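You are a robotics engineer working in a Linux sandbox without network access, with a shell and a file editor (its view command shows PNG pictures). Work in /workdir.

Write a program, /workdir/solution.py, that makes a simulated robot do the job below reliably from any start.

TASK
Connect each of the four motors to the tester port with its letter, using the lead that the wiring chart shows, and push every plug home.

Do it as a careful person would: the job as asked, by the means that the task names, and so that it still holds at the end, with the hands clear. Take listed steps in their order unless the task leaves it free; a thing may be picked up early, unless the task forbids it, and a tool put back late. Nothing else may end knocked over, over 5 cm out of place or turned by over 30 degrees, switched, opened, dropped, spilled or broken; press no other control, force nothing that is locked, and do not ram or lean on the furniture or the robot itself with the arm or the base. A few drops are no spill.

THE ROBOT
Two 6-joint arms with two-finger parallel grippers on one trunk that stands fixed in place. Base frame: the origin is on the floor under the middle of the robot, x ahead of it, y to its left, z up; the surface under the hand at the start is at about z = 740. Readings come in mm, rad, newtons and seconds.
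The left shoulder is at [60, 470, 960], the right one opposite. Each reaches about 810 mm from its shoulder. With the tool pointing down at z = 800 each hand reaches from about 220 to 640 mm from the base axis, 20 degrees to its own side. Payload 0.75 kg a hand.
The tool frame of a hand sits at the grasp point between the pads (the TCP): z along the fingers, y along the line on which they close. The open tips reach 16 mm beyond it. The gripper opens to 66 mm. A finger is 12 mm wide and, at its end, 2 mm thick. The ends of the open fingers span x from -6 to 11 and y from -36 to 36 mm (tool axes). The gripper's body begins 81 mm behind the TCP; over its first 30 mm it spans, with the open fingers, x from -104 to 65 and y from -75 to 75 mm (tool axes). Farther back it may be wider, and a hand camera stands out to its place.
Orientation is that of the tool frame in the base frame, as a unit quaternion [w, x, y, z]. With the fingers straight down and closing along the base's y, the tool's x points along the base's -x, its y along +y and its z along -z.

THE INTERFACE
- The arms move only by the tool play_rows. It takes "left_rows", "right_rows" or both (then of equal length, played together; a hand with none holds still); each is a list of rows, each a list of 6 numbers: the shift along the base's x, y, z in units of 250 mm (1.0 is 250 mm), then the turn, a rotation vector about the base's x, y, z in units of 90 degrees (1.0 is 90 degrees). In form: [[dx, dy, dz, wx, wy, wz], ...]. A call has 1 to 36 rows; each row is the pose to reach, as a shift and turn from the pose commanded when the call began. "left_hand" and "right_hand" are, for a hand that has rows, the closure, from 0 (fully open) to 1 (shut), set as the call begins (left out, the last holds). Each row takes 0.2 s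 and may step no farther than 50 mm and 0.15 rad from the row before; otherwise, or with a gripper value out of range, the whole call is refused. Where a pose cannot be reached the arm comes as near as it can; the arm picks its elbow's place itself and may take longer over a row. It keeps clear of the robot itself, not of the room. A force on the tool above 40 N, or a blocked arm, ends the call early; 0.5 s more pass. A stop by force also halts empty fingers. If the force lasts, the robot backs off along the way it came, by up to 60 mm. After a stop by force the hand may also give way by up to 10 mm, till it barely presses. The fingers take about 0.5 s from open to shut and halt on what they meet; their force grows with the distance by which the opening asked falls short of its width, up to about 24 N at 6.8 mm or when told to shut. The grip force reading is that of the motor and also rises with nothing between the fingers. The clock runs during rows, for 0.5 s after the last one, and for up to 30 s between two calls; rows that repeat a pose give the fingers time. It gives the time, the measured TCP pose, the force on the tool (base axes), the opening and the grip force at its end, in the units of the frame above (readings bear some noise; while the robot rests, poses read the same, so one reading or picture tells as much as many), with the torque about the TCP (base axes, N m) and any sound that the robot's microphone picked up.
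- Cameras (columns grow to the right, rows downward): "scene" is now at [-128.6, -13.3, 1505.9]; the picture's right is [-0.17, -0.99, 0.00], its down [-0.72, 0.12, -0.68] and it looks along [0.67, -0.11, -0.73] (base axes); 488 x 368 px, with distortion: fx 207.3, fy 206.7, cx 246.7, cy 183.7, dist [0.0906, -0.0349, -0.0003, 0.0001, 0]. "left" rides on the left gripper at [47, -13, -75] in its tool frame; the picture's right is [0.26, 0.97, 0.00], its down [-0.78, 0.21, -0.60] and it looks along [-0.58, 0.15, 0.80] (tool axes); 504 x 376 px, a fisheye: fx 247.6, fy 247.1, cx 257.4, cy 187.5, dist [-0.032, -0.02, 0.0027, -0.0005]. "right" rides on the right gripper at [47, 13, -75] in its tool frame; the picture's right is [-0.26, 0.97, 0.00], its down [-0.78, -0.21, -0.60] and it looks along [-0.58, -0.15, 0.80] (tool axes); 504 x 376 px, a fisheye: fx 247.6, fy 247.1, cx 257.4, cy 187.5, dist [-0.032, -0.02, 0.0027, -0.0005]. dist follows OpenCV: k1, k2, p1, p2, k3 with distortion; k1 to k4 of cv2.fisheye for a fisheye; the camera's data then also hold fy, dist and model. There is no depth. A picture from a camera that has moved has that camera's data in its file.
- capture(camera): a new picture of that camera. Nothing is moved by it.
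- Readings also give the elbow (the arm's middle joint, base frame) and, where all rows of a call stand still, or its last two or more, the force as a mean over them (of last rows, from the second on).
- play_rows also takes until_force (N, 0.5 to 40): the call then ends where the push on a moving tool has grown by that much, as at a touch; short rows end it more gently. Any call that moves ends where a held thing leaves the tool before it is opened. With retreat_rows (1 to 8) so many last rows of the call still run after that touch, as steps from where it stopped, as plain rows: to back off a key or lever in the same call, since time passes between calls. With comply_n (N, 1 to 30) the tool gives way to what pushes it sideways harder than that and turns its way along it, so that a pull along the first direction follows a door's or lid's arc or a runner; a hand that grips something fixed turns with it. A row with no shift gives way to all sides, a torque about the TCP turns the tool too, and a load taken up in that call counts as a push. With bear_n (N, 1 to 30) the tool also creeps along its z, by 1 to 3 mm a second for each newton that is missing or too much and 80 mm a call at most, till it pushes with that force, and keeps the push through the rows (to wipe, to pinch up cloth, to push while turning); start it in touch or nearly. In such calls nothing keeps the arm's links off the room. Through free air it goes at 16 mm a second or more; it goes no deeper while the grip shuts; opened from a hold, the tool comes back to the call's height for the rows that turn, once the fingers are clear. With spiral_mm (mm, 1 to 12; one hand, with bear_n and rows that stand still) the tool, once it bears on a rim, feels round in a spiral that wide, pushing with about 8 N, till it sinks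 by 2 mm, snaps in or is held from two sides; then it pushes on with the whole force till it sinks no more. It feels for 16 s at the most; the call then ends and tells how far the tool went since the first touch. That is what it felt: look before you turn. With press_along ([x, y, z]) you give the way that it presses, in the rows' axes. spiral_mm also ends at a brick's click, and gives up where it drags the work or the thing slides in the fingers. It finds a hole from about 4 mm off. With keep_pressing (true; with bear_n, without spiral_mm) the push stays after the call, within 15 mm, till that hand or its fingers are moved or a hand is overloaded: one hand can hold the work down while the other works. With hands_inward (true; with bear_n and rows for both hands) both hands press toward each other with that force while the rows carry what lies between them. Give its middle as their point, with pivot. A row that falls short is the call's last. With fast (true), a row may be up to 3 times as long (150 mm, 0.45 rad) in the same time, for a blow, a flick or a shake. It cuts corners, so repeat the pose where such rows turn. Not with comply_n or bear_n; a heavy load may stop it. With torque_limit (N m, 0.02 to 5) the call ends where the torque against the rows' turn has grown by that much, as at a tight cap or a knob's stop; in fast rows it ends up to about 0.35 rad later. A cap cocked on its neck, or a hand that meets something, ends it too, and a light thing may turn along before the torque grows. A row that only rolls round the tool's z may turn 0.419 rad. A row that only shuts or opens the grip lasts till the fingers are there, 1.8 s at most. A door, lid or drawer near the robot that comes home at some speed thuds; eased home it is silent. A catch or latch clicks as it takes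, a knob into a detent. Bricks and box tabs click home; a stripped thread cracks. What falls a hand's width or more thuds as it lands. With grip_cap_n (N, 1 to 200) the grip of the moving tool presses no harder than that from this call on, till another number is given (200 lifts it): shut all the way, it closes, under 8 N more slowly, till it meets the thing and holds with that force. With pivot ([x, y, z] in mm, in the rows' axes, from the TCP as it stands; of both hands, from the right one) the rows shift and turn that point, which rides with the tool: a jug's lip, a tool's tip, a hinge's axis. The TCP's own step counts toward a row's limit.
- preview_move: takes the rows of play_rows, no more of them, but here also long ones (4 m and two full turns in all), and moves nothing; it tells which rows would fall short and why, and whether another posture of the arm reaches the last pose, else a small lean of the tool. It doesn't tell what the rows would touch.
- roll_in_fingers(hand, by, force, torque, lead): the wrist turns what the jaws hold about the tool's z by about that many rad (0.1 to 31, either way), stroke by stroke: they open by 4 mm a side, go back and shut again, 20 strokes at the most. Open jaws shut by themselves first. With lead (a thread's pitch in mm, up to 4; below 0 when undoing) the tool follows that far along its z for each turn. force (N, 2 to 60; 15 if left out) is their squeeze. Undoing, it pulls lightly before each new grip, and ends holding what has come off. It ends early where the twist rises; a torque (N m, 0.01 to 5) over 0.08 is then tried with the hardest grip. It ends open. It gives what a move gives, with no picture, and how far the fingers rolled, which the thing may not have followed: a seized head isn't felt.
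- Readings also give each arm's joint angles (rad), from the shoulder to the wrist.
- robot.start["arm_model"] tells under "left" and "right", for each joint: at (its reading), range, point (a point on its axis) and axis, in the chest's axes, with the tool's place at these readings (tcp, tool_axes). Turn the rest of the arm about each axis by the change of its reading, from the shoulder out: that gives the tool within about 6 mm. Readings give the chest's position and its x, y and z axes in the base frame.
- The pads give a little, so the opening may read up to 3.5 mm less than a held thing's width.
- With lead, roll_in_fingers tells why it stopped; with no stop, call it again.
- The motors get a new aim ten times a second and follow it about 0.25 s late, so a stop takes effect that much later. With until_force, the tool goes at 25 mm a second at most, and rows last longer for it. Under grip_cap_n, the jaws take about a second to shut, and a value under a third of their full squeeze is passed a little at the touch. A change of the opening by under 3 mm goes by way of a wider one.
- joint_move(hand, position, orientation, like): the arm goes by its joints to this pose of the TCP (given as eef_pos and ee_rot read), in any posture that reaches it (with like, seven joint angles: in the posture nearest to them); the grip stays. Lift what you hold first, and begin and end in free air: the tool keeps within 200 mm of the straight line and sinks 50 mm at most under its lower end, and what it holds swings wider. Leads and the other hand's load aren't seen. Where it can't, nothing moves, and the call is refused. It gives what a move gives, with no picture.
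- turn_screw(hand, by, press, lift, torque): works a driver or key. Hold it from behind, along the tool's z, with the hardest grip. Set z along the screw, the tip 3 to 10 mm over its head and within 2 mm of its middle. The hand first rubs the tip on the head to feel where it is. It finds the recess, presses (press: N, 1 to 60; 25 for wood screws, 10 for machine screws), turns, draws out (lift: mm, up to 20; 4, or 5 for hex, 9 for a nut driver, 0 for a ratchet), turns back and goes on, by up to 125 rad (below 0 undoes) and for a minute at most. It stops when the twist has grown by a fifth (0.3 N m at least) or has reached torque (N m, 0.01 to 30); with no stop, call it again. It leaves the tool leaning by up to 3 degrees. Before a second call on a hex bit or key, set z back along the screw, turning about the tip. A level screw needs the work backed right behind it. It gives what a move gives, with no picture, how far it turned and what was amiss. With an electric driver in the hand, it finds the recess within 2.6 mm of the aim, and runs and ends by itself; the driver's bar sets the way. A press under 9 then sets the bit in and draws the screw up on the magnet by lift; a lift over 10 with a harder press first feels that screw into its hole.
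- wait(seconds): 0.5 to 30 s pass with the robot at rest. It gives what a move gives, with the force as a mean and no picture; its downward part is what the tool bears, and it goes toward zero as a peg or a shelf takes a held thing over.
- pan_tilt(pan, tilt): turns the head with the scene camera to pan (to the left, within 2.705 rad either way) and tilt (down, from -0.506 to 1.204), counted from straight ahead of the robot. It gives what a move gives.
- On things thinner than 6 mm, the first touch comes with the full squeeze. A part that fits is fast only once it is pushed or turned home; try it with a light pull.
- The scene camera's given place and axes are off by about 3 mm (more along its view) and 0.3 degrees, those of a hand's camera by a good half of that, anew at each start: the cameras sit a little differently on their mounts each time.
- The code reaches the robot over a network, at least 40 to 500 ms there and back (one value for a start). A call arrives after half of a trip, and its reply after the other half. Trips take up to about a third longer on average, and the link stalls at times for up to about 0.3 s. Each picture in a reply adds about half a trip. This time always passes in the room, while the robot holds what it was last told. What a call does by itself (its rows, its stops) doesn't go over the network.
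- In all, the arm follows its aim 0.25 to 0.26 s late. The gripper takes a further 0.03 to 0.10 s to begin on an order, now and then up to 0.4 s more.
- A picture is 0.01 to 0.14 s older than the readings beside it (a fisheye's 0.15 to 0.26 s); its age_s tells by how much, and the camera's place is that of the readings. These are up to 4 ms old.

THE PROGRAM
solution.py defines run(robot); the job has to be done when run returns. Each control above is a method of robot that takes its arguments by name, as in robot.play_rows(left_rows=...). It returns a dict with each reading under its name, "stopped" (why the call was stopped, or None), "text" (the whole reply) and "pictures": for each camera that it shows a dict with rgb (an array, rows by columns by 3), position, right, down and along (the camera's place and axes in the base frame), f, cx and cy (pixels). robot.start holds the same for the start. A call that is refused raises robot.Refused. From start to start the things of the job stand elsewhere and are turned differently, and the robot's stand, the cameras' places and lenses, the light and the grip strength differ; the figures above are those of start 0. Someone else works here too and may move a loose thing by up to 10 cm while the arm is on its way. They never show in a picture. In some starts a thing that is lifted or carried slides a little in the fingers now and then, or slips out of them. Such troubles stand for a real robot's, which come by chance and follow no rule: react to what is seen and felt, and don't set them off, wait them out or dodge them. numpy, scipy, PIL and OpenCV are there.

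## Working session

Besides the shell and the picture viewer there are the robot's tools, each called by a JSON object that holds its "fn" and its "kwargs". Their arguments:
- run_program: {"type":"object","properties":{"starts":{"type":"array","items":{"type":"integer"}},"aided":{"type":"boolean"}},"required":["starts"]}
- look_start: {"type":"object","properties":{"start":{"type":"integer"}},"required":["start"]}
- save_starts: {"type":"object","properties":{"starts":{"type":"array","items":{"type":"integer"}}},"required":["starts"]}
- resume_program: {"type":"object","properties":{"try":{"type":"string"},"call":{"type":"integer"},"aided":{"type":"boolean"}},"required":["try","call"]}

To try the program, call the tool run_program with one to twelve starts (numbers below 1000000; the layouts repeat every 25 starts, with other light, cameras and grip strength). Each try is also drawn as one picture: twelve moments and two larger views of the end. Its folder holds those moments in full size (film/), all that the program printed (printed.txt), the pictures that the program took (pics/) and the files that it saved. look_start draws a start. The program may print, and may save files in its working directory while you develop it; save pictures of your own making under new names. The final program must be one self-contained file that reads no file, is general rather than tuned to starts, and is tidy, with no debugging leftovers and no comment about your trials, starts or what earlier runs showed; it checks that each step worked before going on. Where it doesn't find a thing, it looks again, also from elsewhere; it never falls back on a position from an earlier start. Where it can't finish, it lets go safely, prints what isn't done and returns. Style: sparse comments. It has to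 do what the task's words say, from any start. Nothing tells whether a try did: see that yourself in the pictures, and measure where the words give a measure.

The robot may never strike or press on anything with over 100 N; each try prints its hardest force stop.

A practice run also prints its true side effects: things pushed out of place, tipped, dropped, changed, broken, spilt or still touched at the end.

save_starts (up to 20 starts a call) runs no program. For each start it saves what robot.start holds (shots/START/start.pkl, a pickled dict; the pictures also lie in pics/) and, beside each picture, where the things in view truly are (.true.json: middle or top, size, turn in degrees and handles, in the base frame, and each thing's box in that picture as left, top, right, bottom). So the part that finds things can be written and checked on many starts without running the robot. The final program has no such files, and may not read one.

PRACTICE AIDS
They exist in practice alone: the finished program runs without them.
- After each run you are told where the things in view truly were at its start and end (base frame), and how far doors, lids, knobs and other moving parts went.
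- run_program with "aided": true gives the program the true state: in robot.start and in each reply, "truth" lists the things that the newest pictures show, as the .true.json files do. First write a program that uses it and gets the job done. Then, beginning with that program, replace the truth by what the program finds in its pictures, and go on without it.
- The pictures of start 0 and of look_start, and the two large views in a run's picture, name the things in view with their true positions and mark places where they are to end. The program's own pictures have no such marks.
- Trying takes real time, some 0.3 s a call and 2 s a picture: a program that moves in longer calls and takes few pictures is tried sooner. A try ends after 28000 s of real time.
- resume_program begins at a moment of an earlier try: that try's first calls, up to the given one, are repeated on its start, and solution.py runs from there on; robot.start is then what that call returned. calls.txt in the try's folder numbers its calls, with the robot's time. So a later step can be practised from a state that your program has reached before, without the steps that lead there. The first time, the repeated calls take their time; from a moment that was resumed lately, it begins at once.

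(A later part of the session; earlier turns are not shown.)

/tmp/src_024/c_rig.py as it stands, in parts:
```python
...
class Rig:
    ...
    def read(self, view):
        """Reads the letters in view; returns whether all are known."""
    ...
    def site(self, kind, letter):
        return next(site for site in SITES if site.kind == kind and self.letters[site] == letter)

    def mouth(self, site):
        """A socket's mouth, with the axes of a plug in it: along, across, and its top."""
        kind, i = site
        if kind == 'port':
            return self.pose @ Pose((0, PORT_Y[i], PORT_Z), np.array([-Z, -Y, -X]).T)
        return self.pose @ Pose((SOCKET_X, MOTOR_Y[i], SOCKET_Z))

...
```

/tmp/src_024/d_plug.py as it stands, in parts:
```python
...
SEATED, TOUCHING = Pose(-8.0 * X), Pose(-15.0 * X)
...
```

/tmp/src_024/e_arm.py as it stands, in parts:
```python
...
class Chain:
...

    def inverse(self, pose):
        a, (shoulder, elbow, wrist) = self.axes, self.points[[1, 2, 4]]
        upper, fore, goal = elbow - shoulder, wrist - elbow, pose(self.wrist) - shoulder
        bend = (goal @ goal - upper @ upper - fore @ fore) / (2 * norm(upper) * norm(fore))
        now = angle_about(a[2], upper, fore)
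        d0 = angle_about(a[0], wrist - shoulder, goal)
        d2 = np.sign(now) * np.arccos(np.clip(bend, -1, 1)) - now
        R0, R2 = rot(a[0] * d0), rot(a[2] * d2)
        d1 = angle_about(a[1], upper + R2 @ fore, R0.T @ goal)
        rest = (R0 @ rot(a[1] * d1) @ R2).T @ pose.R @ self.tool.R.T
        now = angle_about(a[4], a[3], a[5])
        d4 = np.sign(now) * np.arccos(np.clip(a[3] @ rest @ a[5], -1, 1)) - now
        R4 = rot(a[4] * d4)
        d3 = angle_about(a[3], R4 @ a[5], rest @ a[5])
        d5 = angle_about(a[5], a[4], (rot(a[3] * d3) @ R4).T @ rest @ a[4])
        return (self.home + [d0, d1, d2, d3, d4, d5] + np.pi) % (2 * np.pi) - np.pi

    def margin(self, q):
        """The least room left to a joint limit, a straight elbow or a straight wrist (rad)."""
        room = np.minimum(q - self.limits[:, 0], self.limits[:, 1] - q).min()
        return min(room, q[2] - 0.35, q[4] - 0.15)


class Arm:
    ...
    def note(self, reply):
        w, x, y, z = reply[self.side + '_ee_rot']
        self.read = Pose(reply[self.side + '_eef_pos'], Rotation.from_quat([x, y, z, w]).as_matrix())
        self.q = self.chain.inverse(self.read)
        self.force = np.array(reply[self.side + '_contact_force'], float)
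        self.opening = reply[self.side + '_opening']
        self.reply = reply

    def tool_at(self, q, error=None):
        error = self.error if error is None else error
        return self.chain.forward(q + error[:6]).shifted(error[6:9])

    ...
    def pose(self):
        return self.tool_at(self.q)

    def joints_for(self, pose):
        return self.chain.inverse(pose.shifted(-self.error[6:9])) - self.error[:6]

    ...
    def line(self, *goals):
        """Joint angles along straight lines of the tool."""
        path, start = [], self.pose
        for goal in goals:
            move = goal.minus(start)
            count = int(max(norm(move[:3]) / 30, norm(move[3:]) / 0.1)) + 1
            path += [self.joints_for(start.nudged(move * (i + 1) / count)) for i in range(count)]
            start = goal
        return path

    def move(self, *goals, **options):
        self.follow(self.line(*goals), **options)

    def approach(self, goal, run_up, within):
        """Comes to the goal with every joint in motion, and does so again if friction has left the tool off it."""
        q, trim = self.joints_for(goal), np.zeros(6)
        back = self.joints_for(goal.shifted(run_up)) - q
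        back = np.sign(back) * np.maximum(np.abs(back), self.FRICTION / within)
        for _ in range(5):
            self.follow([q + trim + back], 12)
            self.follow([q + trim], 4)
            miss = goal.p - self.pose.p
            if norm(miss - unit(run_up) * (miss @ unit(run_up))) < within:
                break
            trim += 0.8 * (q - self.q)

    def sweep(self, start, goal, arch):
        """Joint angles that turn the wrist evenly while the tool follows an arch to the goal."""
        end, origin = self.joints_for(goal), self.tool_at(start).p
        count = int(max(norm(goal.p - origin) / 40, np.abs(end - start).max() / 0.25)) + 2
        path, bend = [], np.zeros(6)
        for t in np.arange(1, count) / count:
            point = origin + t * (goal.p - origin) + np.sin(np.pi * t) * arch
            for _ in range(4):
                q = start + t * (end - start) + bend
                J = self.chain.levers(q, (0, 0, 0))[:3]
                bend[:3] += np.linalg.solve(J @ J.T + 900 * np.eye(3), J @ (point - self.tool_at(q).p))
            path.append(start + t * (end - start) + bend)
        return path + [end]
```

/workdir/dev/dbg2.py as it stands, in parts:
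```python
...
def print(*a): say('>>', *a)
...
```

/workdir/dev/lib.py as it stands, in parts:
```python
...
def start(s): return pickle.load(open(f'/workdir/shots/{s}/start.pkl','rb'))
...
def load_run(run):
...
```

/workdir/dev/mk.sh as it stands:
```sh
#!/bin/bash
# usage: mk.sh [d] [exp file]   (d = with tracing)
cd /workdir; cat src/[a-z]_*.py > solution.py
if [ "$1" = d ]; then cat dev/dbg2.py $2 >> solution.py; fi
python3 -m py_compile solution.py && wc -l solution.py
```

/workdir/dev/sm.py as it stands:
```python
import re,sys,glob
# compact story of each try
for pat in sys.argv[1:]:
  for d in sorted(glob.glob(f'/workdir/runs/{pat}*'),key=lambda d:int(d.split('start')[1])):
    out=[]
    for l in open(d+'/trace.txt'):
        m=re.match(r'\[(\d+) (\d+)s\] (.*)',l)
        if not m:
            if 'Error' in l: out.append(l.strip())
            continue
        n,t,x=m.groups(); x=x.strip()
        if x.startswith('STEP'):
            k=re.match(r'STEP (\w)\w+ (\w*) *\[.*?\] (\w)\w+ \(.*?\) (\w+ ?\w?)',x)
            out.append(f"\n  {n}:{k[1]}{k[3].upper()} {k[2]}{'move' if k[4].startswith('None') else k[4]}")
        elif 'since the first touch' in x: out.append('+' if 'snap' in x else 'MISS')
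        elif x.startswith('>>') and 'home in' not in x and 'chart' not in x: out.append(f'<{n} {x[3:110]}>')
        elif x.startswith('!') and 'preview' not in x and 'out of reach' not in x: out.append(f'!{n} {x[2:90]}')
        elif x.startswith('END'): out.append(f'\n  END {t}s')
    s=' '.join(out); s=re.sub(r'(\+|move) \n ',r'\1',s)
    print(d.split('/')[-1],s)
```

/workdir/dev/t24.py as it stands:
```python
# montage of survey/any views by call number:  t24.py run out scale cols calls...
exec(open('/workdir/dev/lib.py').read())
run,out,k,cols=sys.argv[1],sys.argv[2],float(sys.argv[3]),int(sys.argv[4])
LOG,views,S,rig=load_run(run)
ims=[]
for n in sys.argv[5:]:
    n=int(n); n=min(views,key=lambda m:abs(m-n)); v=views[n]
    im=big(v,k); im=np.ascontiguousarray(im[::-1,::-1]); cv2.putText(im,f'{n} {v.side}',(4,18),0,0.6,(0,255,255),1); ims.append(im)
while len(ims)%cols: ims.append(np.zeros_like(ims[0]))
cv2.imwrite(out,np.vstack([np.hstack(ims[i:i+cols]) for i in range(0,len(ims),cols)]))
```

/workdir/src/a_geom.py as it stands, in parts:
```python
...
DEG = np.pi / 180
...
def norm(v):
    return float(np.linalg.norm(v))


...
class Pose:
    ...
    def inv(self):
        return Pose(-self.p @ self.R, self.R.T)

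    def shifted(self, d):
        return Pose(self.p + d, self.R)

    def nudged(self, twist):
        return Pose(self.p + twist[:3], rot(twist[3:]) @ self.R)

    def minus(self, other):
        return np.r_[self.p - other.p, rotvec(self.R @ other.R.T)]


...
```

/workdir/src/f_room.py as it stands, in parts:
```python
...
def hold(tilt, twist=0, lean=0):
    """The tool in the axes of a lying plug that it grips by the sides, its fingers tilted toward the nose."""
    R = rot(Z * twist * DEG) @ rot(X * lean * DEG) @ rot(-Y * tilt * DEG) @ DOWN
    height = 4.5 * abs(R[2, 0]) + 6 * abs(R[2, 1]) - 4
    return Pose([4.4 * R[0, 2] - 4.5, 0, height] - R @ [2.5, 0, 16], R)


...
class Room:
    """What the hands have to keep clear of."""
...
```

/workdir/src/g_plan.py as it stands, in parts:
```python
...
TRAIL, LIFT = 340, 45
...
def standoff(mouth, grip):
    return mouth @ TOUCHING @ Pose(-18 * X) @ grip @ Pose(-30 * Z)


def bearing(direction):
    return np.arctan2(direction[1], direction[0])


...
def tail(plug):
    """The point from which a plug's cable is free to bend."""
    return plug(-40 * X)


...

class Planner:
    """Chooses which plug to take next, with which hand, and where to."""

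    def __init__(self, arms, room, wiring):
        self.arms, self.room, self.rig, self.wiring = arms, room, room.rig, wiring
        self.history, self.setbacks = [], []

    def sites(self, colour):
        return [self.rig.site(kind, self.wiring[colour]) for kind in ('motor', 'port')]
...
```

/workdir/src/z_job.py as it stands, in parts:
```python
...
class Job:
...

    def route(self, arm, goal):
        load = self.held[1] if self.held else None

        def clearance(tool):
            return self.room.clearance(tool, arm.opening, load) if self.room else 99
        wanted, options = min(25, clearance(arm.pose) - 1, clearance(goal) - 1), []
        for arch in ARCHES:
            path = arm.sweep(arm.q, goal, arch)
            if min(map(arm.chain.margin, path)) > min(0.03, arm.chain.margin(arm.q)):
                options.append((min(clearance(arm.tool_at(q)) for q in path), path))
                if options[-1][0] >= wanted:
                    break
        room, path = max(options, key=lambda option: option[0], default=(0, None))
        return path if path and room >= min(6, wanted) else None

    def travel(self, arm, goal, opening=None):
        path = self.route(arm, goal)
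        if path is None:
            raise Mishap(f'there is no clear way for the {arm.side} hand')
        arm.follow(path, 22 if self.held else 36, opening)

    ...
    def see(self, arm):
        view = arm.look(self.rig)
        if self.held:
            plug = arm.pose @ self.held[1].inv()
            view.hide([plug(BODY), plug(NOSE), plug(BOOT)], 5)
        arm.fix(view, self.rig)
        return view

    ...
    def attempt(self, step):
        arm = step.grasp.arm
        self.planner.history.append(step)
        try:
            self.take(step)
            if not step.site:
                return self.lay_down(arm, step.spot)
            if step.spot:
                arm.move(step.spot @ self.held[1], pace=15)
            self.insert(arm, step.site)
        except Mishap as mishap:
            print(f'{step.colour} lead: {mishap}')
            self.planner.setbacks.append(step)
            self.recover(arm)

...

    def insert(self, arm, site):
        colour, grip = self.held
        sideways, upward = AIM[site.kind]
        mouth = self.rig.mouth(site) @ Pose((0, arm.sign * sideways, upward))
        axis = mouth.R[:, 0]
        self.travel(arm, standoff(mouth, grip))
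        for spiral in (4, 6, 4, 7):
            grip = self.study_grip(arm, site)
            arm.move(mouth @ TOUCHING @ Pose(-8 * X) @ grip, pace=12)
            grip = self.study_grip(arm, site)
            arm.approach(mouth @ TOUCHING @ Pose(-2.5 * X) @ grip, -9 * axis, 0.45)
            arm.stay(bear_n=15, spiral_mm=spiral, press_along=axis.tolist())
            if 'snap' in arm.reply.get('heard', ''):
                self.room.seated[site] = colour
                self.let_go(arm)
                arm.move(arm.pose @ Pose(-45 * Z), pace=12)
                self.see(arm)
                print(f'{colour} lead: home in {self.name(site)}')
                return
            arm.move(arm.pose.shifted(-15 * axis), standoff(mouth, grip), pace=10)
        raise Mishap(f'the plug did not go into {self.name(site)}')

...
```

View /tmp/c.png

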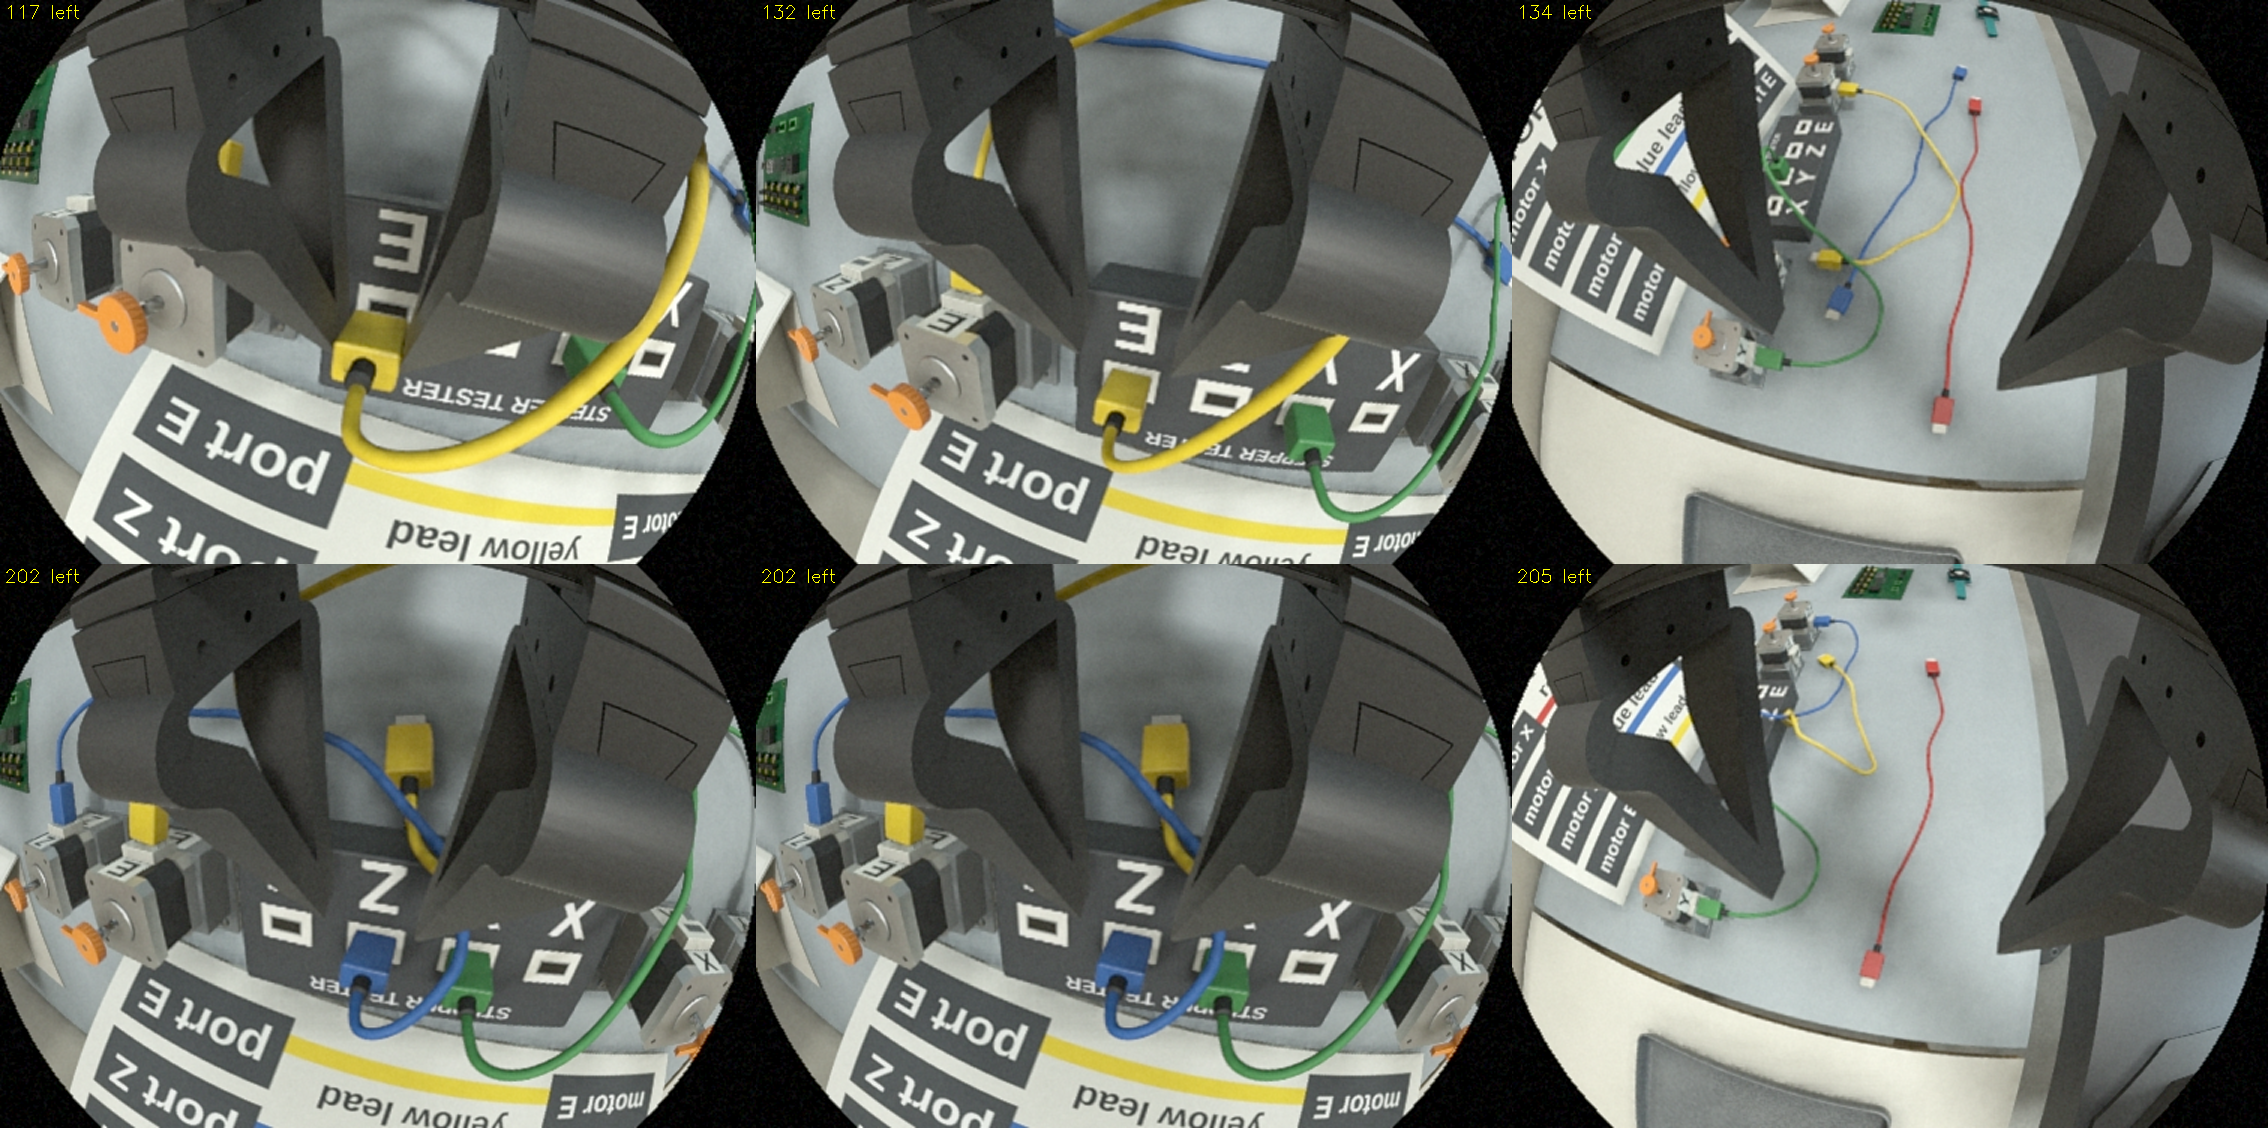

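View /workdir/runs/026_start1/film.png

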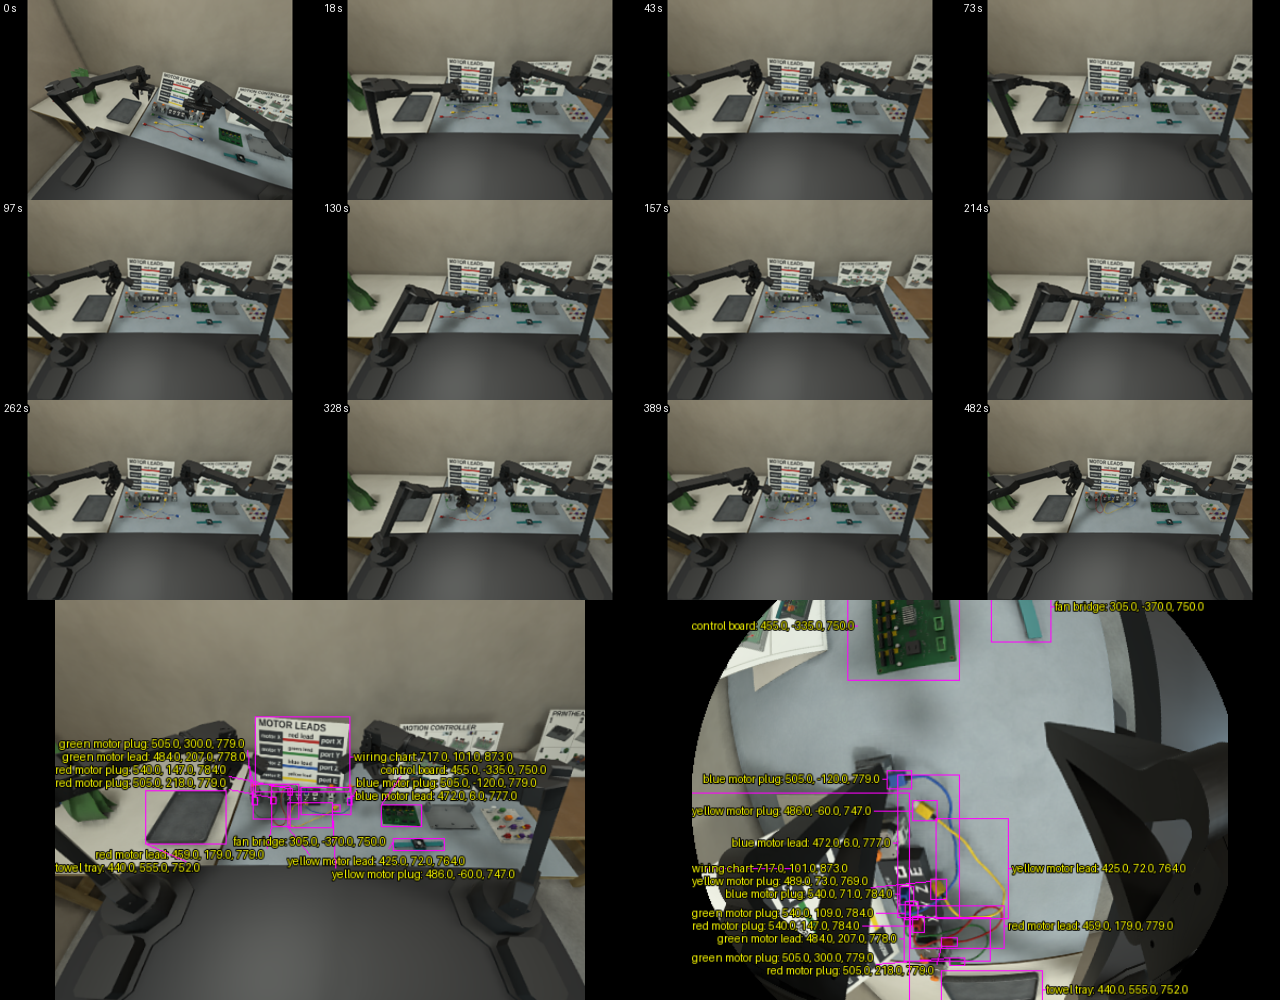

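```bash
cd /workdir; cat > dev/t30.py <<'E'
# winding of the anchor about the tool's z while carrying to a port
exec(open('/workdir/dev/lib.py').read())
import re
for run in sys.argv[1:]:
    LOG,views,S,rig=load_run(run)
    tr=open(f'/workdir/runs/{run}/trace.txt').read().split('\n')
    steps=[(int(m[1]),m[2],m[3],m[4],m[5],m[6]) for l in tr for m in [re.match(r'\[(\d+) \d+s\] STEP (\w+) +\[(.*?)\] (\w+) \((.*?)\) port (\w)',l)] if m]
    for n,col,pl,side,g,letter in steps:
        st=S[n]; arm=Arm.__new__(Arm); arm.__dict__.update([a for a in st['arms'] if a['side']==side][0])
        anchor=tail(rig.mouth(rig.site('motor',letter))@SEATED)
        k=n+1
        while k<len(LOG) and LOG[k][1].get(side+'_hand')!=1.0: k+=1
        arm.note(LOG[k][2]); q0=arm.q
        j=k+1
        while j<len(LOG) and LOG[j][0]!='capture': j+=1
        if j>=len(LOG): continue
        arm.note(LOG[j-1][2]); q1=arm.q
        path=arm.sweep(q0+0,arm.pose,30*Z)
        w=np.unwrap([bearing(arm.tool_at(q).inv()(anchor)) for q in [q0]+path])/DEG
        print(run,n,col,side,letter,f'[{pl}]',g,'wind',w[[0,len(w)//4,len(w)//2,3*len(w)//4,-1]].round(),'q',q0[3:],q1[3:])
print(arm.chain.limits.T); print(arm.pose.R)
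E
python3 dev/t30.py 026_start0 026_start1 026_start3 026_start4 026_start6 026_start7
```

```text
026_start0 91 green left Y [324, -84, 746, -90] 36, 0, 0 wind [  34.    2.  -46.  -78. -109.] q [ 0.78  0.44 -1.22] [-1.1   0.85 -1.5 ]
026_start0 153 yellow right E [377, 76, 746, 52] 36, 0, 0 wind [-70. -30.  35.  83. 132.] q [-0.29  0.31  0.49] [-1.21  0.76 -1.27]
026_start0 208 red left X [342, -140, 746, -71] 36, 0, 0 wind [  53.   14.  -28.  -77. -133.] q [ 0.24  0.41 -0.39] [-1.22  0.78 -1.36]
026_start0 283 blue right Z [268, 42, 746, 109] 36, 0, 0 wind [-24.   2.  40.  83. 109.] q [ 1.07  0.59 -1.7 ] [-1.1   0.82 -1.39]
026_start1 51 green left Y [487, 42, 746, -56] 36, 0, 0 wind [  41.    6.  -43.  -76. -109.] q [ 0.48  0.2  -0.75] [-1.44  0.7  -1.22]
026_start1 105 yellow left E [401, 256, 746, 71] 36, 0, 0 wind [ -37.  -90. -148. -189. -224.] q [-0.59  1.15  2.38] [-1.23  0.81 -1.45]
026_start1 183 blue left Z [381, 156, 746, 64] 36, 0, 0 wind [ -55. -103. -150. -199. -250.] q [-0.58  1.27  2.3 ] [-1.35  0.75 -1.31]
026_start1 234 red left X [348, 6, 746, -60] 36, -8, -9 wind [  67.   25.  -18.  -72. -129.] q [ 1.29  0.24 -1.49] [-1.46  0.73 -1.15]
026_start3 77 green left Y [433, -54, 746, -52] 36, 0, 0 wind [  54.   11.  -31.  -71. -110.] q [-0.13  0.37  0.14] [-1.16  0.9  -1.45]
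026_start3 127 red left X [448, -58, 746, -94] 41, 8, 0 wind [   9.  -18.  -63.  -99. -135.] q [ 0.78  0.68 -1.31] [-1.09  0.82 -1.5 ]
026_start3 208 red left X [327, 0, 746, -56] 36, 8, 9 wind [ 90.  75. 128. 160. 144.] q [-1.19  0.37  1.31] [-0.22  1.57 -0.88]
026_start3 225 red left X [329, 0, 746, -56] 41, 8, 9 wind [ 89.  62. 170. 172. 143.] q [-1.58  0.37  1.71] [-0.23  1.56 -0.86]
026_start3 252 red left X [345, 5, 746, -49] 36, 8, 0 wind [  99.   43.  -19.  -80. -133.] q [-1.13  0.26  1.38] [-1.25  0.82 -1.34]
026_start3 327 yellow right E [327, 100, 746, 71] 36, 8, 0 wind [-53. -18.  38.  84. 133.] q [ 0.53  0.3  -0.67] [-1.26  0.76 -1.21]
026_start3 433 blue right Z [324, 68, 746, 90] 36, 0, 0 wind [-32.  -3.  38.  82. 110.] q [ 0.85  0.44 -1.23] [-1.17  0.82 -1.32]
026_start4 53 green left Y [406, -80, 746, -86] 36, 0, 0 wind [  21.   -8.  -50.  -80. -109.] q [ 0.61  0.62 -1.11] [-1.16  0.89 -1.47]
026_start4 119 yellow right E [474, 85, 746, 34] 41, 0, 0 wind [-68. -16.  38.  93. 133.] q [-0.62  0.5   0.85] [-1.14  0.71 -1.45]
026_start4 183 red left X [356, -94, 746, -86] 36, 0, 0 wind [  40.    7.  -45.  -88. -133.] q [ 0.65  0.53 -1.11] [-1.27  0.82 -1.35]
026_start6 73 green left Y [479, -31, 746, -49] 36, 0, 0 wind [  51.    8.  -33.  -72. -110.] q [-0.09  0.35  0.21] [-1.1   0.86 -1.4 ]
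026_start6 145 red left X [270, -76, 746, -94] 36, 0, 0 wind [  54.   25.  -23.  -88. -134.] q [ 0.97  0.33 -1.26] [-1.19  0.79 -1.28]
026_start6 206 yellow right E [472, 57, 746, 19] 41, 0, 0 wind [-81. -28.  25.  79. 134.] q [-0.82  0.66  1.29] [-1.15  0.75 -1.4 ]
026_start6 273 blue right Z [319, 66, 746, 101] 36, 0, 0 wind [-24.   3.  41.  83. 110.] q [ 0.86  0.55 -1.45] [-1.21  0.82 -1.35]
026_start7 57 green right Y [454, -58, 746, -30] 36, 0, 0 wind [ 70. 105. 154. 207. 250.] q [-0.72  1.18  1.83] [-1.26  0.81 -1.32]
026_start7 138 yellow right E [413, 71, 746, 56] 36, 0, 0 wind [-57.  -9.  43. 101. 132.] q [-0.2   0.33  0.2 ] [-1.46  0.69 -1.13]
026_start7 203 red right X [368, -201, 746, -71] 36, 0, 0 wind [ 46.  96. 151. 190. 224.] q [-0.55  1.27  2.45] [-1.16  0.88 -1.47]
026_start7 265 blue right Z [301, 12, 746, 101] 36, 0, 0 wind [-24.  11.  46.  85. 109.] q [ 1.    0.51 -1.71] [-1.35  0.75 -1.24]
026_start7 345 blue right Z [406, -69, 746, 45] 41, -8, -9 wind [-74. -21.  31.  79. 113.] q [-1.68  0.38  1.85] [-1.23  0.65 -1.41]
[[-3.05 -1.82  0.03 -3.05 -1.83 -3.05]
 [ 3.05  1.22  3.11  3.05  2.2   3.05]]
[[ 0.65  0.07  0.76]
 [ 0.03 -1.    0.06]
 [ 0.76 -0.01 -0.65]]
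```

```bash
cd /workdir; cp -r src /tmp/src_026; python3 - <<'E'
import re
def sub(f,a,b,n=1):
    s=open(f).read(); assert s.count(a)>=1,(f,a); open(f,'w').write(s.replace(a,b) if n==0 else s.replace(a,b,n))
f='src/e_arm.py'
sub(f,"    def inverse(self, pose):\n","    def inverse(self, pose, flipped=False):\n")
sub(f,"d4 = np.sign(now) * np.arccos(np.clip(a[3] @ rest @ a[5], -1, 1)) - now","d4 = np.sign(-now if flipped else now) * np.arccos(np.clip(a[3] @ rest @ a[5], -1, 1)) - now")
sub(f,'''    def margin(self, q):
        """The least room left to a joint limit, a straight elbow or a straight wrist (rad)."""
        room = np.minimum(q - self.limits[:, 0], self.limits[:, 1] - q).min()
        return min(room, q[2] - 0.35, q[4] - 0.15)''','''    def margin(self, q, flipping=False):
        """The least room left to a joint limit, a straight elbow or a straight wrist (rad)."""
        room = np.minimum(q - self.limits[:, 0], self.limits[:, 1] - q).min()
        return min(room, q[2] - 0.35, abs(q[4]) - 0.15 + flipping)''')
sub(f,"        self.q = self.chain.inverse(self.read)\n        self.force","        self.flipped = reply[self.side + '_joint angles'][5] < 0\n        self.q = self.chain.inverse(self.read, self.flipped)\n        self.force")
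sub(f,"        self.q = self.chain.inverse(self.read)\n        view.pose","        self.q = self.chain.inverse(self.read, self.flipped)\n        view.pose")
sub(f,'''    def joints_for(self, pose):
        return self.chain.inverse(pose.shifted(-self.error[6:9])) - self.error[:6]''','''    def joints_for(self, pose, flipped=False):
        return self.chain.inverse(pose.shifted(-self.error[6:9]), flipped) - self.error[:6]''')
sub(f,"self.joints_for(start.nudged(move * (i + 1) / count))","self.joints_for(start.nudged(move * (i + 1) / count), self.flipped)")
sub(f,"q, trim = self.joints_for(goal), np.zeros(6)\n        back = self.joints_for(goal.shifted(run_up)) - q","q, trim = self.joints_for(goal, self.flipped), np.zeros(6)\n        back = self.joints_for(goal.shifted(run_up), self.flipped) - q")
sub(f,"def sweep(self, start, goal, arch):","def sweep(self, goal, arch, flipped=False):")
sub(f,"end, origin = self.joints_for(goal), self.tool_at(start).p","start, end, origin = self.q, self.joints_for(goal, flipped), self.pose.p")
f='src/z_job.py'
sub(f,"def route(self, arm, goal):","def route(self, arm, goal, flipped=False):")
sub(f,'''            path = arm.sweep(arm.q, goal, arch)
            if min(map(arm.chain.margin, path)) > min''','''            path = arm.sweep(goal, arch, flipped)
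            if min(arm.chain.margin(q, flipped != arm.flipped) for q in path) > min''')
sub(f,'''    def travel(self, arm, goal, opening=None):
        path = self.route(arm, goal)''','''    def travel(self, arm, goal, opening=None, flipped=False):
        path = self.route(arm, goal, flipped)''')
sub(f,"self.insert(arm, step.site)","self.insert(arm, step.site, step.place(-TRAIL * X))")
sub(f,"    def insert(self, arm, site):","    def insert(self, arm, site, origin):")
sub(f,"        self.travel(arm, standoff(mouth, grip))\n","""        anchor = self.planner.anchor(colour)
        origin = tail(anchor) if anchor else origin
        flipped = site.kind == 'port' and winding(arm, standoff(mouth, grip), origin) > np.pi
        self.travel(arm, standoff(mouth, grip), flipped=flipped)
""")
sub(f,"                arm.move(arm.pose @ Pose(-45 * Z), pace=12)\n                self.see(arm)\n","                arm.move(arm.pose @ Pose(-45 * Z), pace=12)\n                self.see(arm)\n                arm.move(arm.pose @ Pose(-55 * Z), pace=20)\n")
f='src/g_plan.py'
sub(f,"class Planner:",'''def winding(arm, goal, origin):
    """How far round the fingers a cable that comes from this origin lies once the hand has swept to the goal."""
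    path = [arm.q] + arm.sweep(goal, 30 * Z)
    return abs(np.unwrap([bearing(arm.tool_at(q).inv()(origin)) for q in path])[-1])


class Planner:''')
E
cat > dev/t31.py <<'E'
exec(open('/workdir/dev/lib.py').read())
LOG,views,S,rig=load_run('026_start1')
st=S[105]; arm=Arm.__new__(Arm); arm.__dict__.update(st['arms'][0])
arm.note(LOG[115][2]); print(arm.q, arm.reply['left_joint angles'])
room=Room(rig); room.seated=st['seated']
site=rig.site('port','E'); g=standoff(rig.mouth(site),hold(36)); anchor=tail(rig.mouth(rig.site('motor','E'))@SEATED)
for fl in (False,True):
    path=arm.sweep(g,30*Z,fl)
    w=np.unwrap([bearing(arm.tool_at(q).inv()(anchor)) for q in path])/DEG
    for q,ww in list(zip(path,w))[::2]:
        t=arm.tool_at(q); print(fl,q,t.p.round(),t.R[:,2],round(ww),round(room.clearance(t,16,hold(36))))
    print(norm(arm.tool_at(path[-1]).minus(g)))
E
python3 dev/t31.py; grep -n -E '^\[(10[5-9]|11[0-8]) ' runs/026_start1/trace.txt | cut -c1-150
```

```text
76:[105 199s] STEP yellow  [401, 256, 746, 71] left (36, 0, 0) port E None
77:[108 210s]   fix left 4 [-0.8 -0.6 -0.9 -0.1  0.1  0. ]
78:[108 210s]   tips True [ 0.6  1.4 -2.3]
79:[108 210s]   fit 79 [-0.5 -0.1 -0.2 -0.6  1.2 -0.9] at [398.9 254.3 745.8] [(394, 254, 746, 74, 90), (504, -39, 777, 4, 97)]
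80:[108 210s]   crowding 0
81:[110 214s]   approach [0.7] [0.6 0.3 0.5] F [-2.9  3.7  2.8]
82:[111 215s]   stay {'opening': 0} opening 16.0 moved [ 0.9 -1.3 -0.9]
83:[115 228s]   fix left 2 [ 3.1  1.2  3.  -0.1 -0.3  0.3]
84:[115 228s]   fit 67 [-0.4  0.4  0.7 -0.3 -0.1  1.8] at [523.2  35.4 830.6] [(519, 34, 831, -179, 1), (503, -38, 778, 2, 96)]
85:[117 230s]   fix left 3 [-1.5 -1.2  0.5  0.2 -0.  -0.4]
86:[117 230s]   fit 65 [ 0.5  0.  -0.3 -1.4 -1.  -0.4] at [544.4  33.8 799.7] [(541, 33, 801, -180, 1), (503, -38, 778, 1, 96)]Traceback (most recent call last):
  File "/workdir/dev/t31.py", line 4, in <module>
    arm.note(LOG[115][2]); print(arm.q, arm.reply['left_joint angles'])
    ~~~~~~~~^^^^^^^^^^^^^
  File "/workdir/src/e_arm.py", line 84, in note
    w, x, y, z = reply[self.side + '_ee_rot']
                 ~~~~~^^^^^^^^^^^^^^^^^^^^^^^
KeyError: 'left_ee_rot'
```

```bash
cd /workdir; sed -i 's/LOG\[115\]/LOG[112]/' dev/t31.py; python3 dev/t31.py; sed -i 's/arm.sweep(q0+0,arm.pose,30\*Z)/None/' dev/t30.py; cat dev/x2.py | head -40
```

```text
[ 0.86  0.63  1.68 -0.57  1.23  2.33] [0.86, 0.632, 0.0, 1.677, -0.576, 1.227, 2.334]
False [ 0.88  0.62  1.67 -0.61  1.2   2.11] [404. 233. 811.] [ 0.24  0.53 -0.82] -48 79
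False [ 0.92  0.6   1.65 -0.69  1.15  1.67] [417. 209. 825.] [ 0.36  0.47 -0.81] -74 81
False [ 0.95  0.59  1.63 -0.77  1.1   1.23] [430. 184. 837.] [ 0.46  0.4  -0.79] -99 69
False [ 0.97  0.6   1.59 -0.85  1.06  0.78] [443. 159. 845.] [ 0.55  0.33 -0.77] -122 61
False [ 0.99  0.63  1.55 -0.92  1.01  0.34] [456. 134. 850.] [ 0.62  0.26 -0.74] -145 62
False [ 1.    0.67  1.5  -1.    0.96 -0.1 ] [469. 109. 851.] [ 0.68  0.2  -0.7 ] -167 55
False [ 1.01  0.72  1.44 -1.08  0.91 -0.55] [482.  84. 848.] [ 0.73  0.13 -0.67] -188 48
False [ 1.01  0.78  1.37 -1.16  0.86 -0.99] [495.  59. 842.] [ 0.78  0.07 -0.63] -208 41
False [ 1.01  0.85  1.29 -1.23  0.81 -1.44] [508.  34. 835.] [ 0.81 -0.   -0.59] -226 34
0.06279255937610914
True [ 0.76  0.53  1.71 -0.35  1.04  2.28] [408. 227. 815.] [ 0.1   0.28 -0.95] -21 74
True [0.64 0.41 1.83 0.1  0.66 2.16] [428. 188. 835.] [ 0.13 -0.2  -0.97] 0 77
True [0.64 0.39 1.93 0.55 0.28 2.05] [448. 150. 848.] [ 0.33 -0.45 -0.83] 33 66
True [ 0.76  0.45  1.92  1.01 -0.09  1.93] [468. 111. 851.] [ 0.56 -0.45 -0.69] 76 56
True [ 0.92  0.61  1.73  1.46 -0.47  1.82] [488.  73. 845.] [ 0.75 -0.27 -0.6 ] 105 46
True [ 1.01  0.85  1.29  1.91 -0.85  1.71] [508.  34. 835.] [ 0.81 -0.   -0.59] 134 34
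0.0976577335132828

def _run(robot):
    job = Job(robot); L, R = job.arms
    for a in job.arms: job.park(a)
    rig = Rig(Pose((541.7, -11, 740)))
    job.travel(L, pointing((400, 130, 960), -90, 45), OPEN)
    for yaw, op in ((90, 66), (90, 26), (0, 26), (-90, 26), (-90, 66), (45, 26)):
        job.travel(R, pointing((400, -70, 860), yaw, 0), op); R.stay(opening=op); L.stay()
        v = L.look(rig); say(yaw, op, SPY.n)
        VIEWS.append((v.rgb, v.pose.p, v.pose.R, R.pose.p, R.pose.R, op, LOG[-1][2]['pictures']['left']))
```

```bash
cd /workdir; head -c 1500 dev/x1.py; echo; grep -l "state" dev/*.py | tr '\n' ' '; dev/mk.sh d
```

```text
def _run(robot):
    side = 'left' if robot.start['left_opening'] < 20 else 'right'
    col = 'green' if side == 'left' else 'yellow'
    A = Arm.__new__(Arm); A.robot, A.side = robot, side; A.chain = Chain(pickle.load(open('/workdir/shots/0/start.pkl', 'rb')), side); A.note(robot.start); A.error = np.zeros(15); p0 = A.read
    def show(tag):
        robot.capture(camera=side); say(tag, A.read.p - p0.p, df(A.read, p0)[3:], A.force, A.opening, [(t['centre'], t['yaw'], t['tilt']) for t in robot.truth if t['name'] == col + ' motor plug'])
    show('start')
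    q0 = A.q; A.commanded = None
    def back():
        A.commanded = None; A.move(A.pose.shifted(-14 * X), pace=8)
        sh = np.zeros(3)
        A.approach(p0, -8 * X, 0.5); show('again')
    for kw in (dict(bear_n=15, spiral_mm=7), dict(bear_n=6, spiral_mm=4), dict(bear_n=6, spiral_mm=7), dict(bear_n=15, spiral_mm=2.5)):
        A.stay(press_along=[1, 0, 0], **kw); show(str(kw))
        back()

dev/dbg.py dev/dbg2.py dev/lib.py dev/t7.py dev/t9.py 1614 solution.py
```

{"fn": "run_program", "kwargs": {"starts": [1,7], "aided": true}}

```text
start 1: the program ran to its end; ended at 655 s after 349 calls; force stops 3, the hardest at 40 N; side effects: none; picture: runs/027_start1/film.png
truly, at the start (base frame, mm): blue motor lead middle [407.0, 47.0, 743.0]; blue motor plug middle [458.0, 232.0, 746.0], turned -15.0 degrees; blue motor plug middle [357.0, -138.0, 746.0], turned 164.0 degrees; red motor lead middle [343.0, 130.0, 743.0]; red motor plug middle [349.0, 322.0, 746.0], turned -2.0 degrees; red motor plug middle [337.0, -62.0, 746.0], turned 178.0 degrees; yellow motor lead middle [429.0, 53.0, 744.0]; yellow motor plug middle [391.0, 239.0, 746.0], turned 3.0 degrees; yellow motor plug middle [472.0, -132.0, 746.0], turned -176.0 degrees; green motor lead middle [478.0, 106.0, 743.0]; green motor plug middle [469.0, 297.0, 746.0], turned 6.0 degrees; green motor plug middle [484.0, -86.0, 746.0], turned -178.0 degrees; towel tray middle [440.0, 555.0, 752.0], turned -90.0 degrees; fan bridge middle [305.0, -370.0, 750.0], turned -87.0 degrees
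truly, at the end (base frame, mm): blue motor lead middle [475.0, -23.0, 797.0]; blue motor plug middle [540.0, 71.0, 784.0], turned 91.0 degrees; blue motor plug middle [505.0, -120.0, 778.0], turned -90.0 degrees; red motor lead middle [458.0, 183.0, 780.0]; red motor plug middle [505.0, 218.0, 779.0], turned -90.0 degrees; red motor plug middle [540.0, 147.0, 784.0], turned 89.0 degrees; yellow motor lead middle [466.0, -4.0, 790.0]; yellow motor plug middle [540.0, 33.0, 784.0], turned 88.0 degrees; yellow motor plug middle [504.0, -39.0, 779.0], turned -86.0 degrees; green motor lead middle [484.0, 207.0, 778.0]; green motor plug middle [505.0, 300.0, 778.0], turned -90.0 degrees; green motor plug middle [540.0, 109.0, 784.0], turned 89.0 degrees; control board middle [455.0, -335.0, 750.0], turned -93.0 degrees; fan bridge middle [305.0, -370.0, 750.0], turned -87.0 degrees; towel tray middle [440.0, 555.0, 752.0], turned -90.0 degrees; wiring chart middle [717.0, 101.0, 873.0], turned -98.0 degrees

start 7: the program ran to its end; ended at 709 s after 371 calls; force stops 0; side effects: none; picture: runs/027_start7/film.png
truly, at the start (base frame, mm): blue motor lead middle [305.0, 2.0, 743.0]; blue motor plug middle [308.0, 194.0, 746.0], turned -1.0 degrees; blue motor plug middle [301.0, -190.0, 746.0], turned 179.0 degrees; red motor lead middle [366.0, 0.0, 743.0]; red motor plug middle [362.0, 193.0, 746.0], turned 1.0 degrees; red motor plug middle [370.0, -191.0, 746.0], turned -179.0 degrees; yellow motor lead middle [404.0, -110.0, 743.0]; yellow motor plug middle [408.0, 82.0, 746.0], turned -1.0 degrees; yellow motor plug middle [400.0, -302.0, 746.0], turned 179.0 degrees; green motor lead middle [475.0, -26.0, 743.0]; green motor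 plug middle [443.0, 163.0, 746.0], turned 10.0 degrees; green motor plug middle [507.0, -216.0, 746.0], turned -170.0 degrees; control board middle [455.0, -485.0, 750.0], turned -93.0 degrees; fan bridge middle [305.0, -520.0, 750.0], turned -87.0 degrees; wiring chart middle [721.0, -60.0, 873.0], turned -74.0 degrees
truly, at the end (base frame, mm): blue motor lead middle [474.0, -173.0, 796.0]; blue motor plug middle [540.0, -79.0, 784.0], turned 90.0 degrees; blue motor plug middle [505.0, -270.0, 779.0], turned -90.0 degrees; red motor lead middle [458.0, 35.0, 785.0]; red motor plug middle [505.0, 68.0, 779.0], turned -90.0 degrees; red motor plug middle [540.0, -3.0, 784.0], turned 88.0 degrees; yellow motor lead middle [462.0, -147.0, 779.0]; yellow motor plug middle [540.0, -117.0, 784.0], turned 89.0 degrees; yellow motor plug middle [505.0, -188.0, 779.0], turned -89.0 degrees; green motor lead middle [485.0, 56.0, 776.0]; green motor plug middle [505.0, 150.0, 779.0], turned -90.0 degrees; green motor plug middle [540.0, -41.0, 784.0], turned 88.0 degrees; control board middle [455.0, -485.0, 750.0], turned -93.0 degrees; towel tray middle [440.0, 405.0, 752.0], turned -90.0 degrees; fan bridge middle [305.0, -520.0, 750.0], turned -87.0 degrees; wiring chart middle [721.0, -60.0, 873.0], turned -74.0 degrees
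```

```bash
cd /workdir; python3 dev/sm.py 027; grep -n -E 'stopped|!' runs/027_start1/trace.txt | grep -v "first touch" | cut -c1-260 | head -20
```

```text
027_start1 
  26:gL motor Y + 58:gL port Y <60 green lead: it cannot be taken as it lies> 
  66:gL port Y !73 play_rows ['stopped in row 1 (left hand): the force on the tool passed its limit at 40 N !80 play_rows ['stopped in row 1 (left hand): the force on the tool passed its limit at 40 N <81 green lead: the fingers closed to 20.9 mm> 
  88:gL port Y !95 play_rows ['stopped in row 1 (left hand): the force on the tool passed its limit at 40 N + 122:yR motor E MISS MISS MISS + 195:yL port E + 224:bR motor Z MISS + 268:bL port Z + 298:rL motor X + 323:rL port X + END 655s
027_start7 
  26:gL motor Y + 52:gR port Y + 76:yR motor E + 108:yR port E <122 yellow lead: the plug has shifted too far in the fingers> 
  132:yR port E <143 yellow lead: the plug has shifted too far in the fingers> 
  154:yR port E <156 yellow lead: it cannot be taken as it lies> 
  162:yR move 178:yR port E + 211:rL motor X + 242:rR port X <251 red lead: row 1 steps farther than a row can; nothing moved> 
  261:rR port X MISS + 311:bR motor Z + 340:bR port Z + END 709s
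51:[73 138s]   ! play_rows ['stopped in row 1 (left hand): the force on the tool passed its limit at 40 N (the readings are from after the stop); the commanded pose is now the measured one']
55:[80 146s]   ! play_rows ['stopped in row 1 (left hand): the force on the tool passed its limit at 40 N (the readings are from after the stop); the commanded pose is now the measured one']
69:[95 171s]   ! play_rows ['stopped in row 1 (left hand): the force on the tool passed its limit at 40 N (the readings are from after the stop); the commanded pose is now the measured one']
```

```bash
cd /workdir; awk -F'[][ ]' '$2>=58 && $2<=97' runs/027_start1/trace.txt | cut -c1-190; python3 dev/t24.py 027_start1 /tmp/c.png 1.5 2 60 68
```

```text
[58 104s] STEP green  [487, 42, 746, -56] left (36, 0, 0) port Y None
[60 113s]   fix left 9 [-4.1 -2.4  0.6  0.4  0.3 -1.2]
[60 113s]   tips False [ 1.6  2.5 -1.9]
[60 113s]   fit 75 [-0.2  0.2  0.2 -0.4  1.1  1.1] at [487.   43.1 746.2] [(505, 300, 778, -1, 95), (483, 41, 746, -51, 89)]
[60 113s] >> green lead: it cannot be taken as it lies
[61 115s]   stay {'opening': 26} opening 25.8 moved [0.8 0.  0.4]
[64 121s]   fix left 8 [-0.2 -1.9 -0.8 -0.5  0.1  0.3]
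[65 121s]   fix right 8 [-0.   0.2 -0.4 -0.   0.  -0. ]
[65 121s]   bench green [(0.92, [487, 42, 746, -52])] [(505, 300, 778, -1, 95), (483, 41, 746, -51, 89)]
[66 121s] STEP green  [487, 42, 746, -52] left (36, -8, 0) port Y None
[68 131s]   fix left 8 [-0.2  0.5  0.1  0.2 -0.1 -0.4]
[68 131s]   tips False [ 1.5  2.6 -2.6]
[68 131s]   fit 73 [ 0.4 -0.3 -0.3  0.6  0.7 -1.8] at [487.6  42.7 745.7] [(505, 300, 778, -1, 95), (483, 41, 746, -51, 89)]
[68 131s]   crowding 0
[72 137s]   approach [3.2, 1.0] [0.  1.  0.6] F [-13.2  13.7  17.9]
[73 138s]   ! play_rows ['stopped in row 1 (left hand): the force on the tool passed its limit at 40 N (the readings are from after the stop); the commanded pose is now the measured one']
[73 138s]   stay {'opening': 0} opening 21.3 moved [-0.2 -2.7  0.1]
[74 139s]   stay {'opening': 26} opening 25.5 moved [-0.8 -0.1  0.2]
[79 145s]   approach [1.3, 1.9] [-0.9 -0.4 -2.6] F [-7.1  4.5  6.1]
[80 146s]   ! play_rows ['stopped in row 1 (left hand): the force on the tool passed its limit at 40 N (the readings are from after the stop); the commanded pose is now the measured one']
[80 146s]   stay {'opening': 0} opening 20.9 moved [-1.4 -2.3 -0.1]
[81 147s]   stay {'opening': 26} opening 25.8 moved [ 0.  -0.3  0.3]
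[81 147s] >> green lead: the fingers closed to 20.9 mm
[82 148s]   stay {'opening': 26} opening 25.8 moved [-0.1  0.  -0. ]
[86 154s]   fix left 9 [ 0.9 -1.6 -1.3 -0.4 -0.1  0.2]
[87 154s]   fix right 8 [ 0.   0.2 -0.3 -0.  -0.   0. ]
[87 154s]   bench green [(0.92, [485, 38, 746, -56])] [(505, 300, 778, 0, 95), (481, 38, 746, -55, 89)]
[88 154s] STEP green  [485, 38, 746, -56] left (41, -8, 0) port Y None
[90 164s]   fix left 7 [-2.3 -2.  -1.6  0.1  0.1 -0.6]
[90 164s]   tips False [ 1.5  2.7 -2.9]
[90 164s]   fit 79 [-0.3 -0.1  0.2 -0.5  1.2  1. ] at [484.7  39.5 746.2] [(505, 300, 778, 0, 95), (481, 38, 746, -55, 89)]
[90 164s]   crowding 0
[94 170s]   approach [4.5, 0.6] [-0.6 -0.  -1.8] F [-8.6  6.7 10.5]
[95 171s]   ! play_rows ['stopped in row 1 (left hand): the force on the tool passed its limit at 40 N (the readings are from after the stop); the commanded pose is now the measured one']
[95 171s]   stay {'opening': 0} opening 16.0 moved [-1.9 -2.7 -0.1]
```

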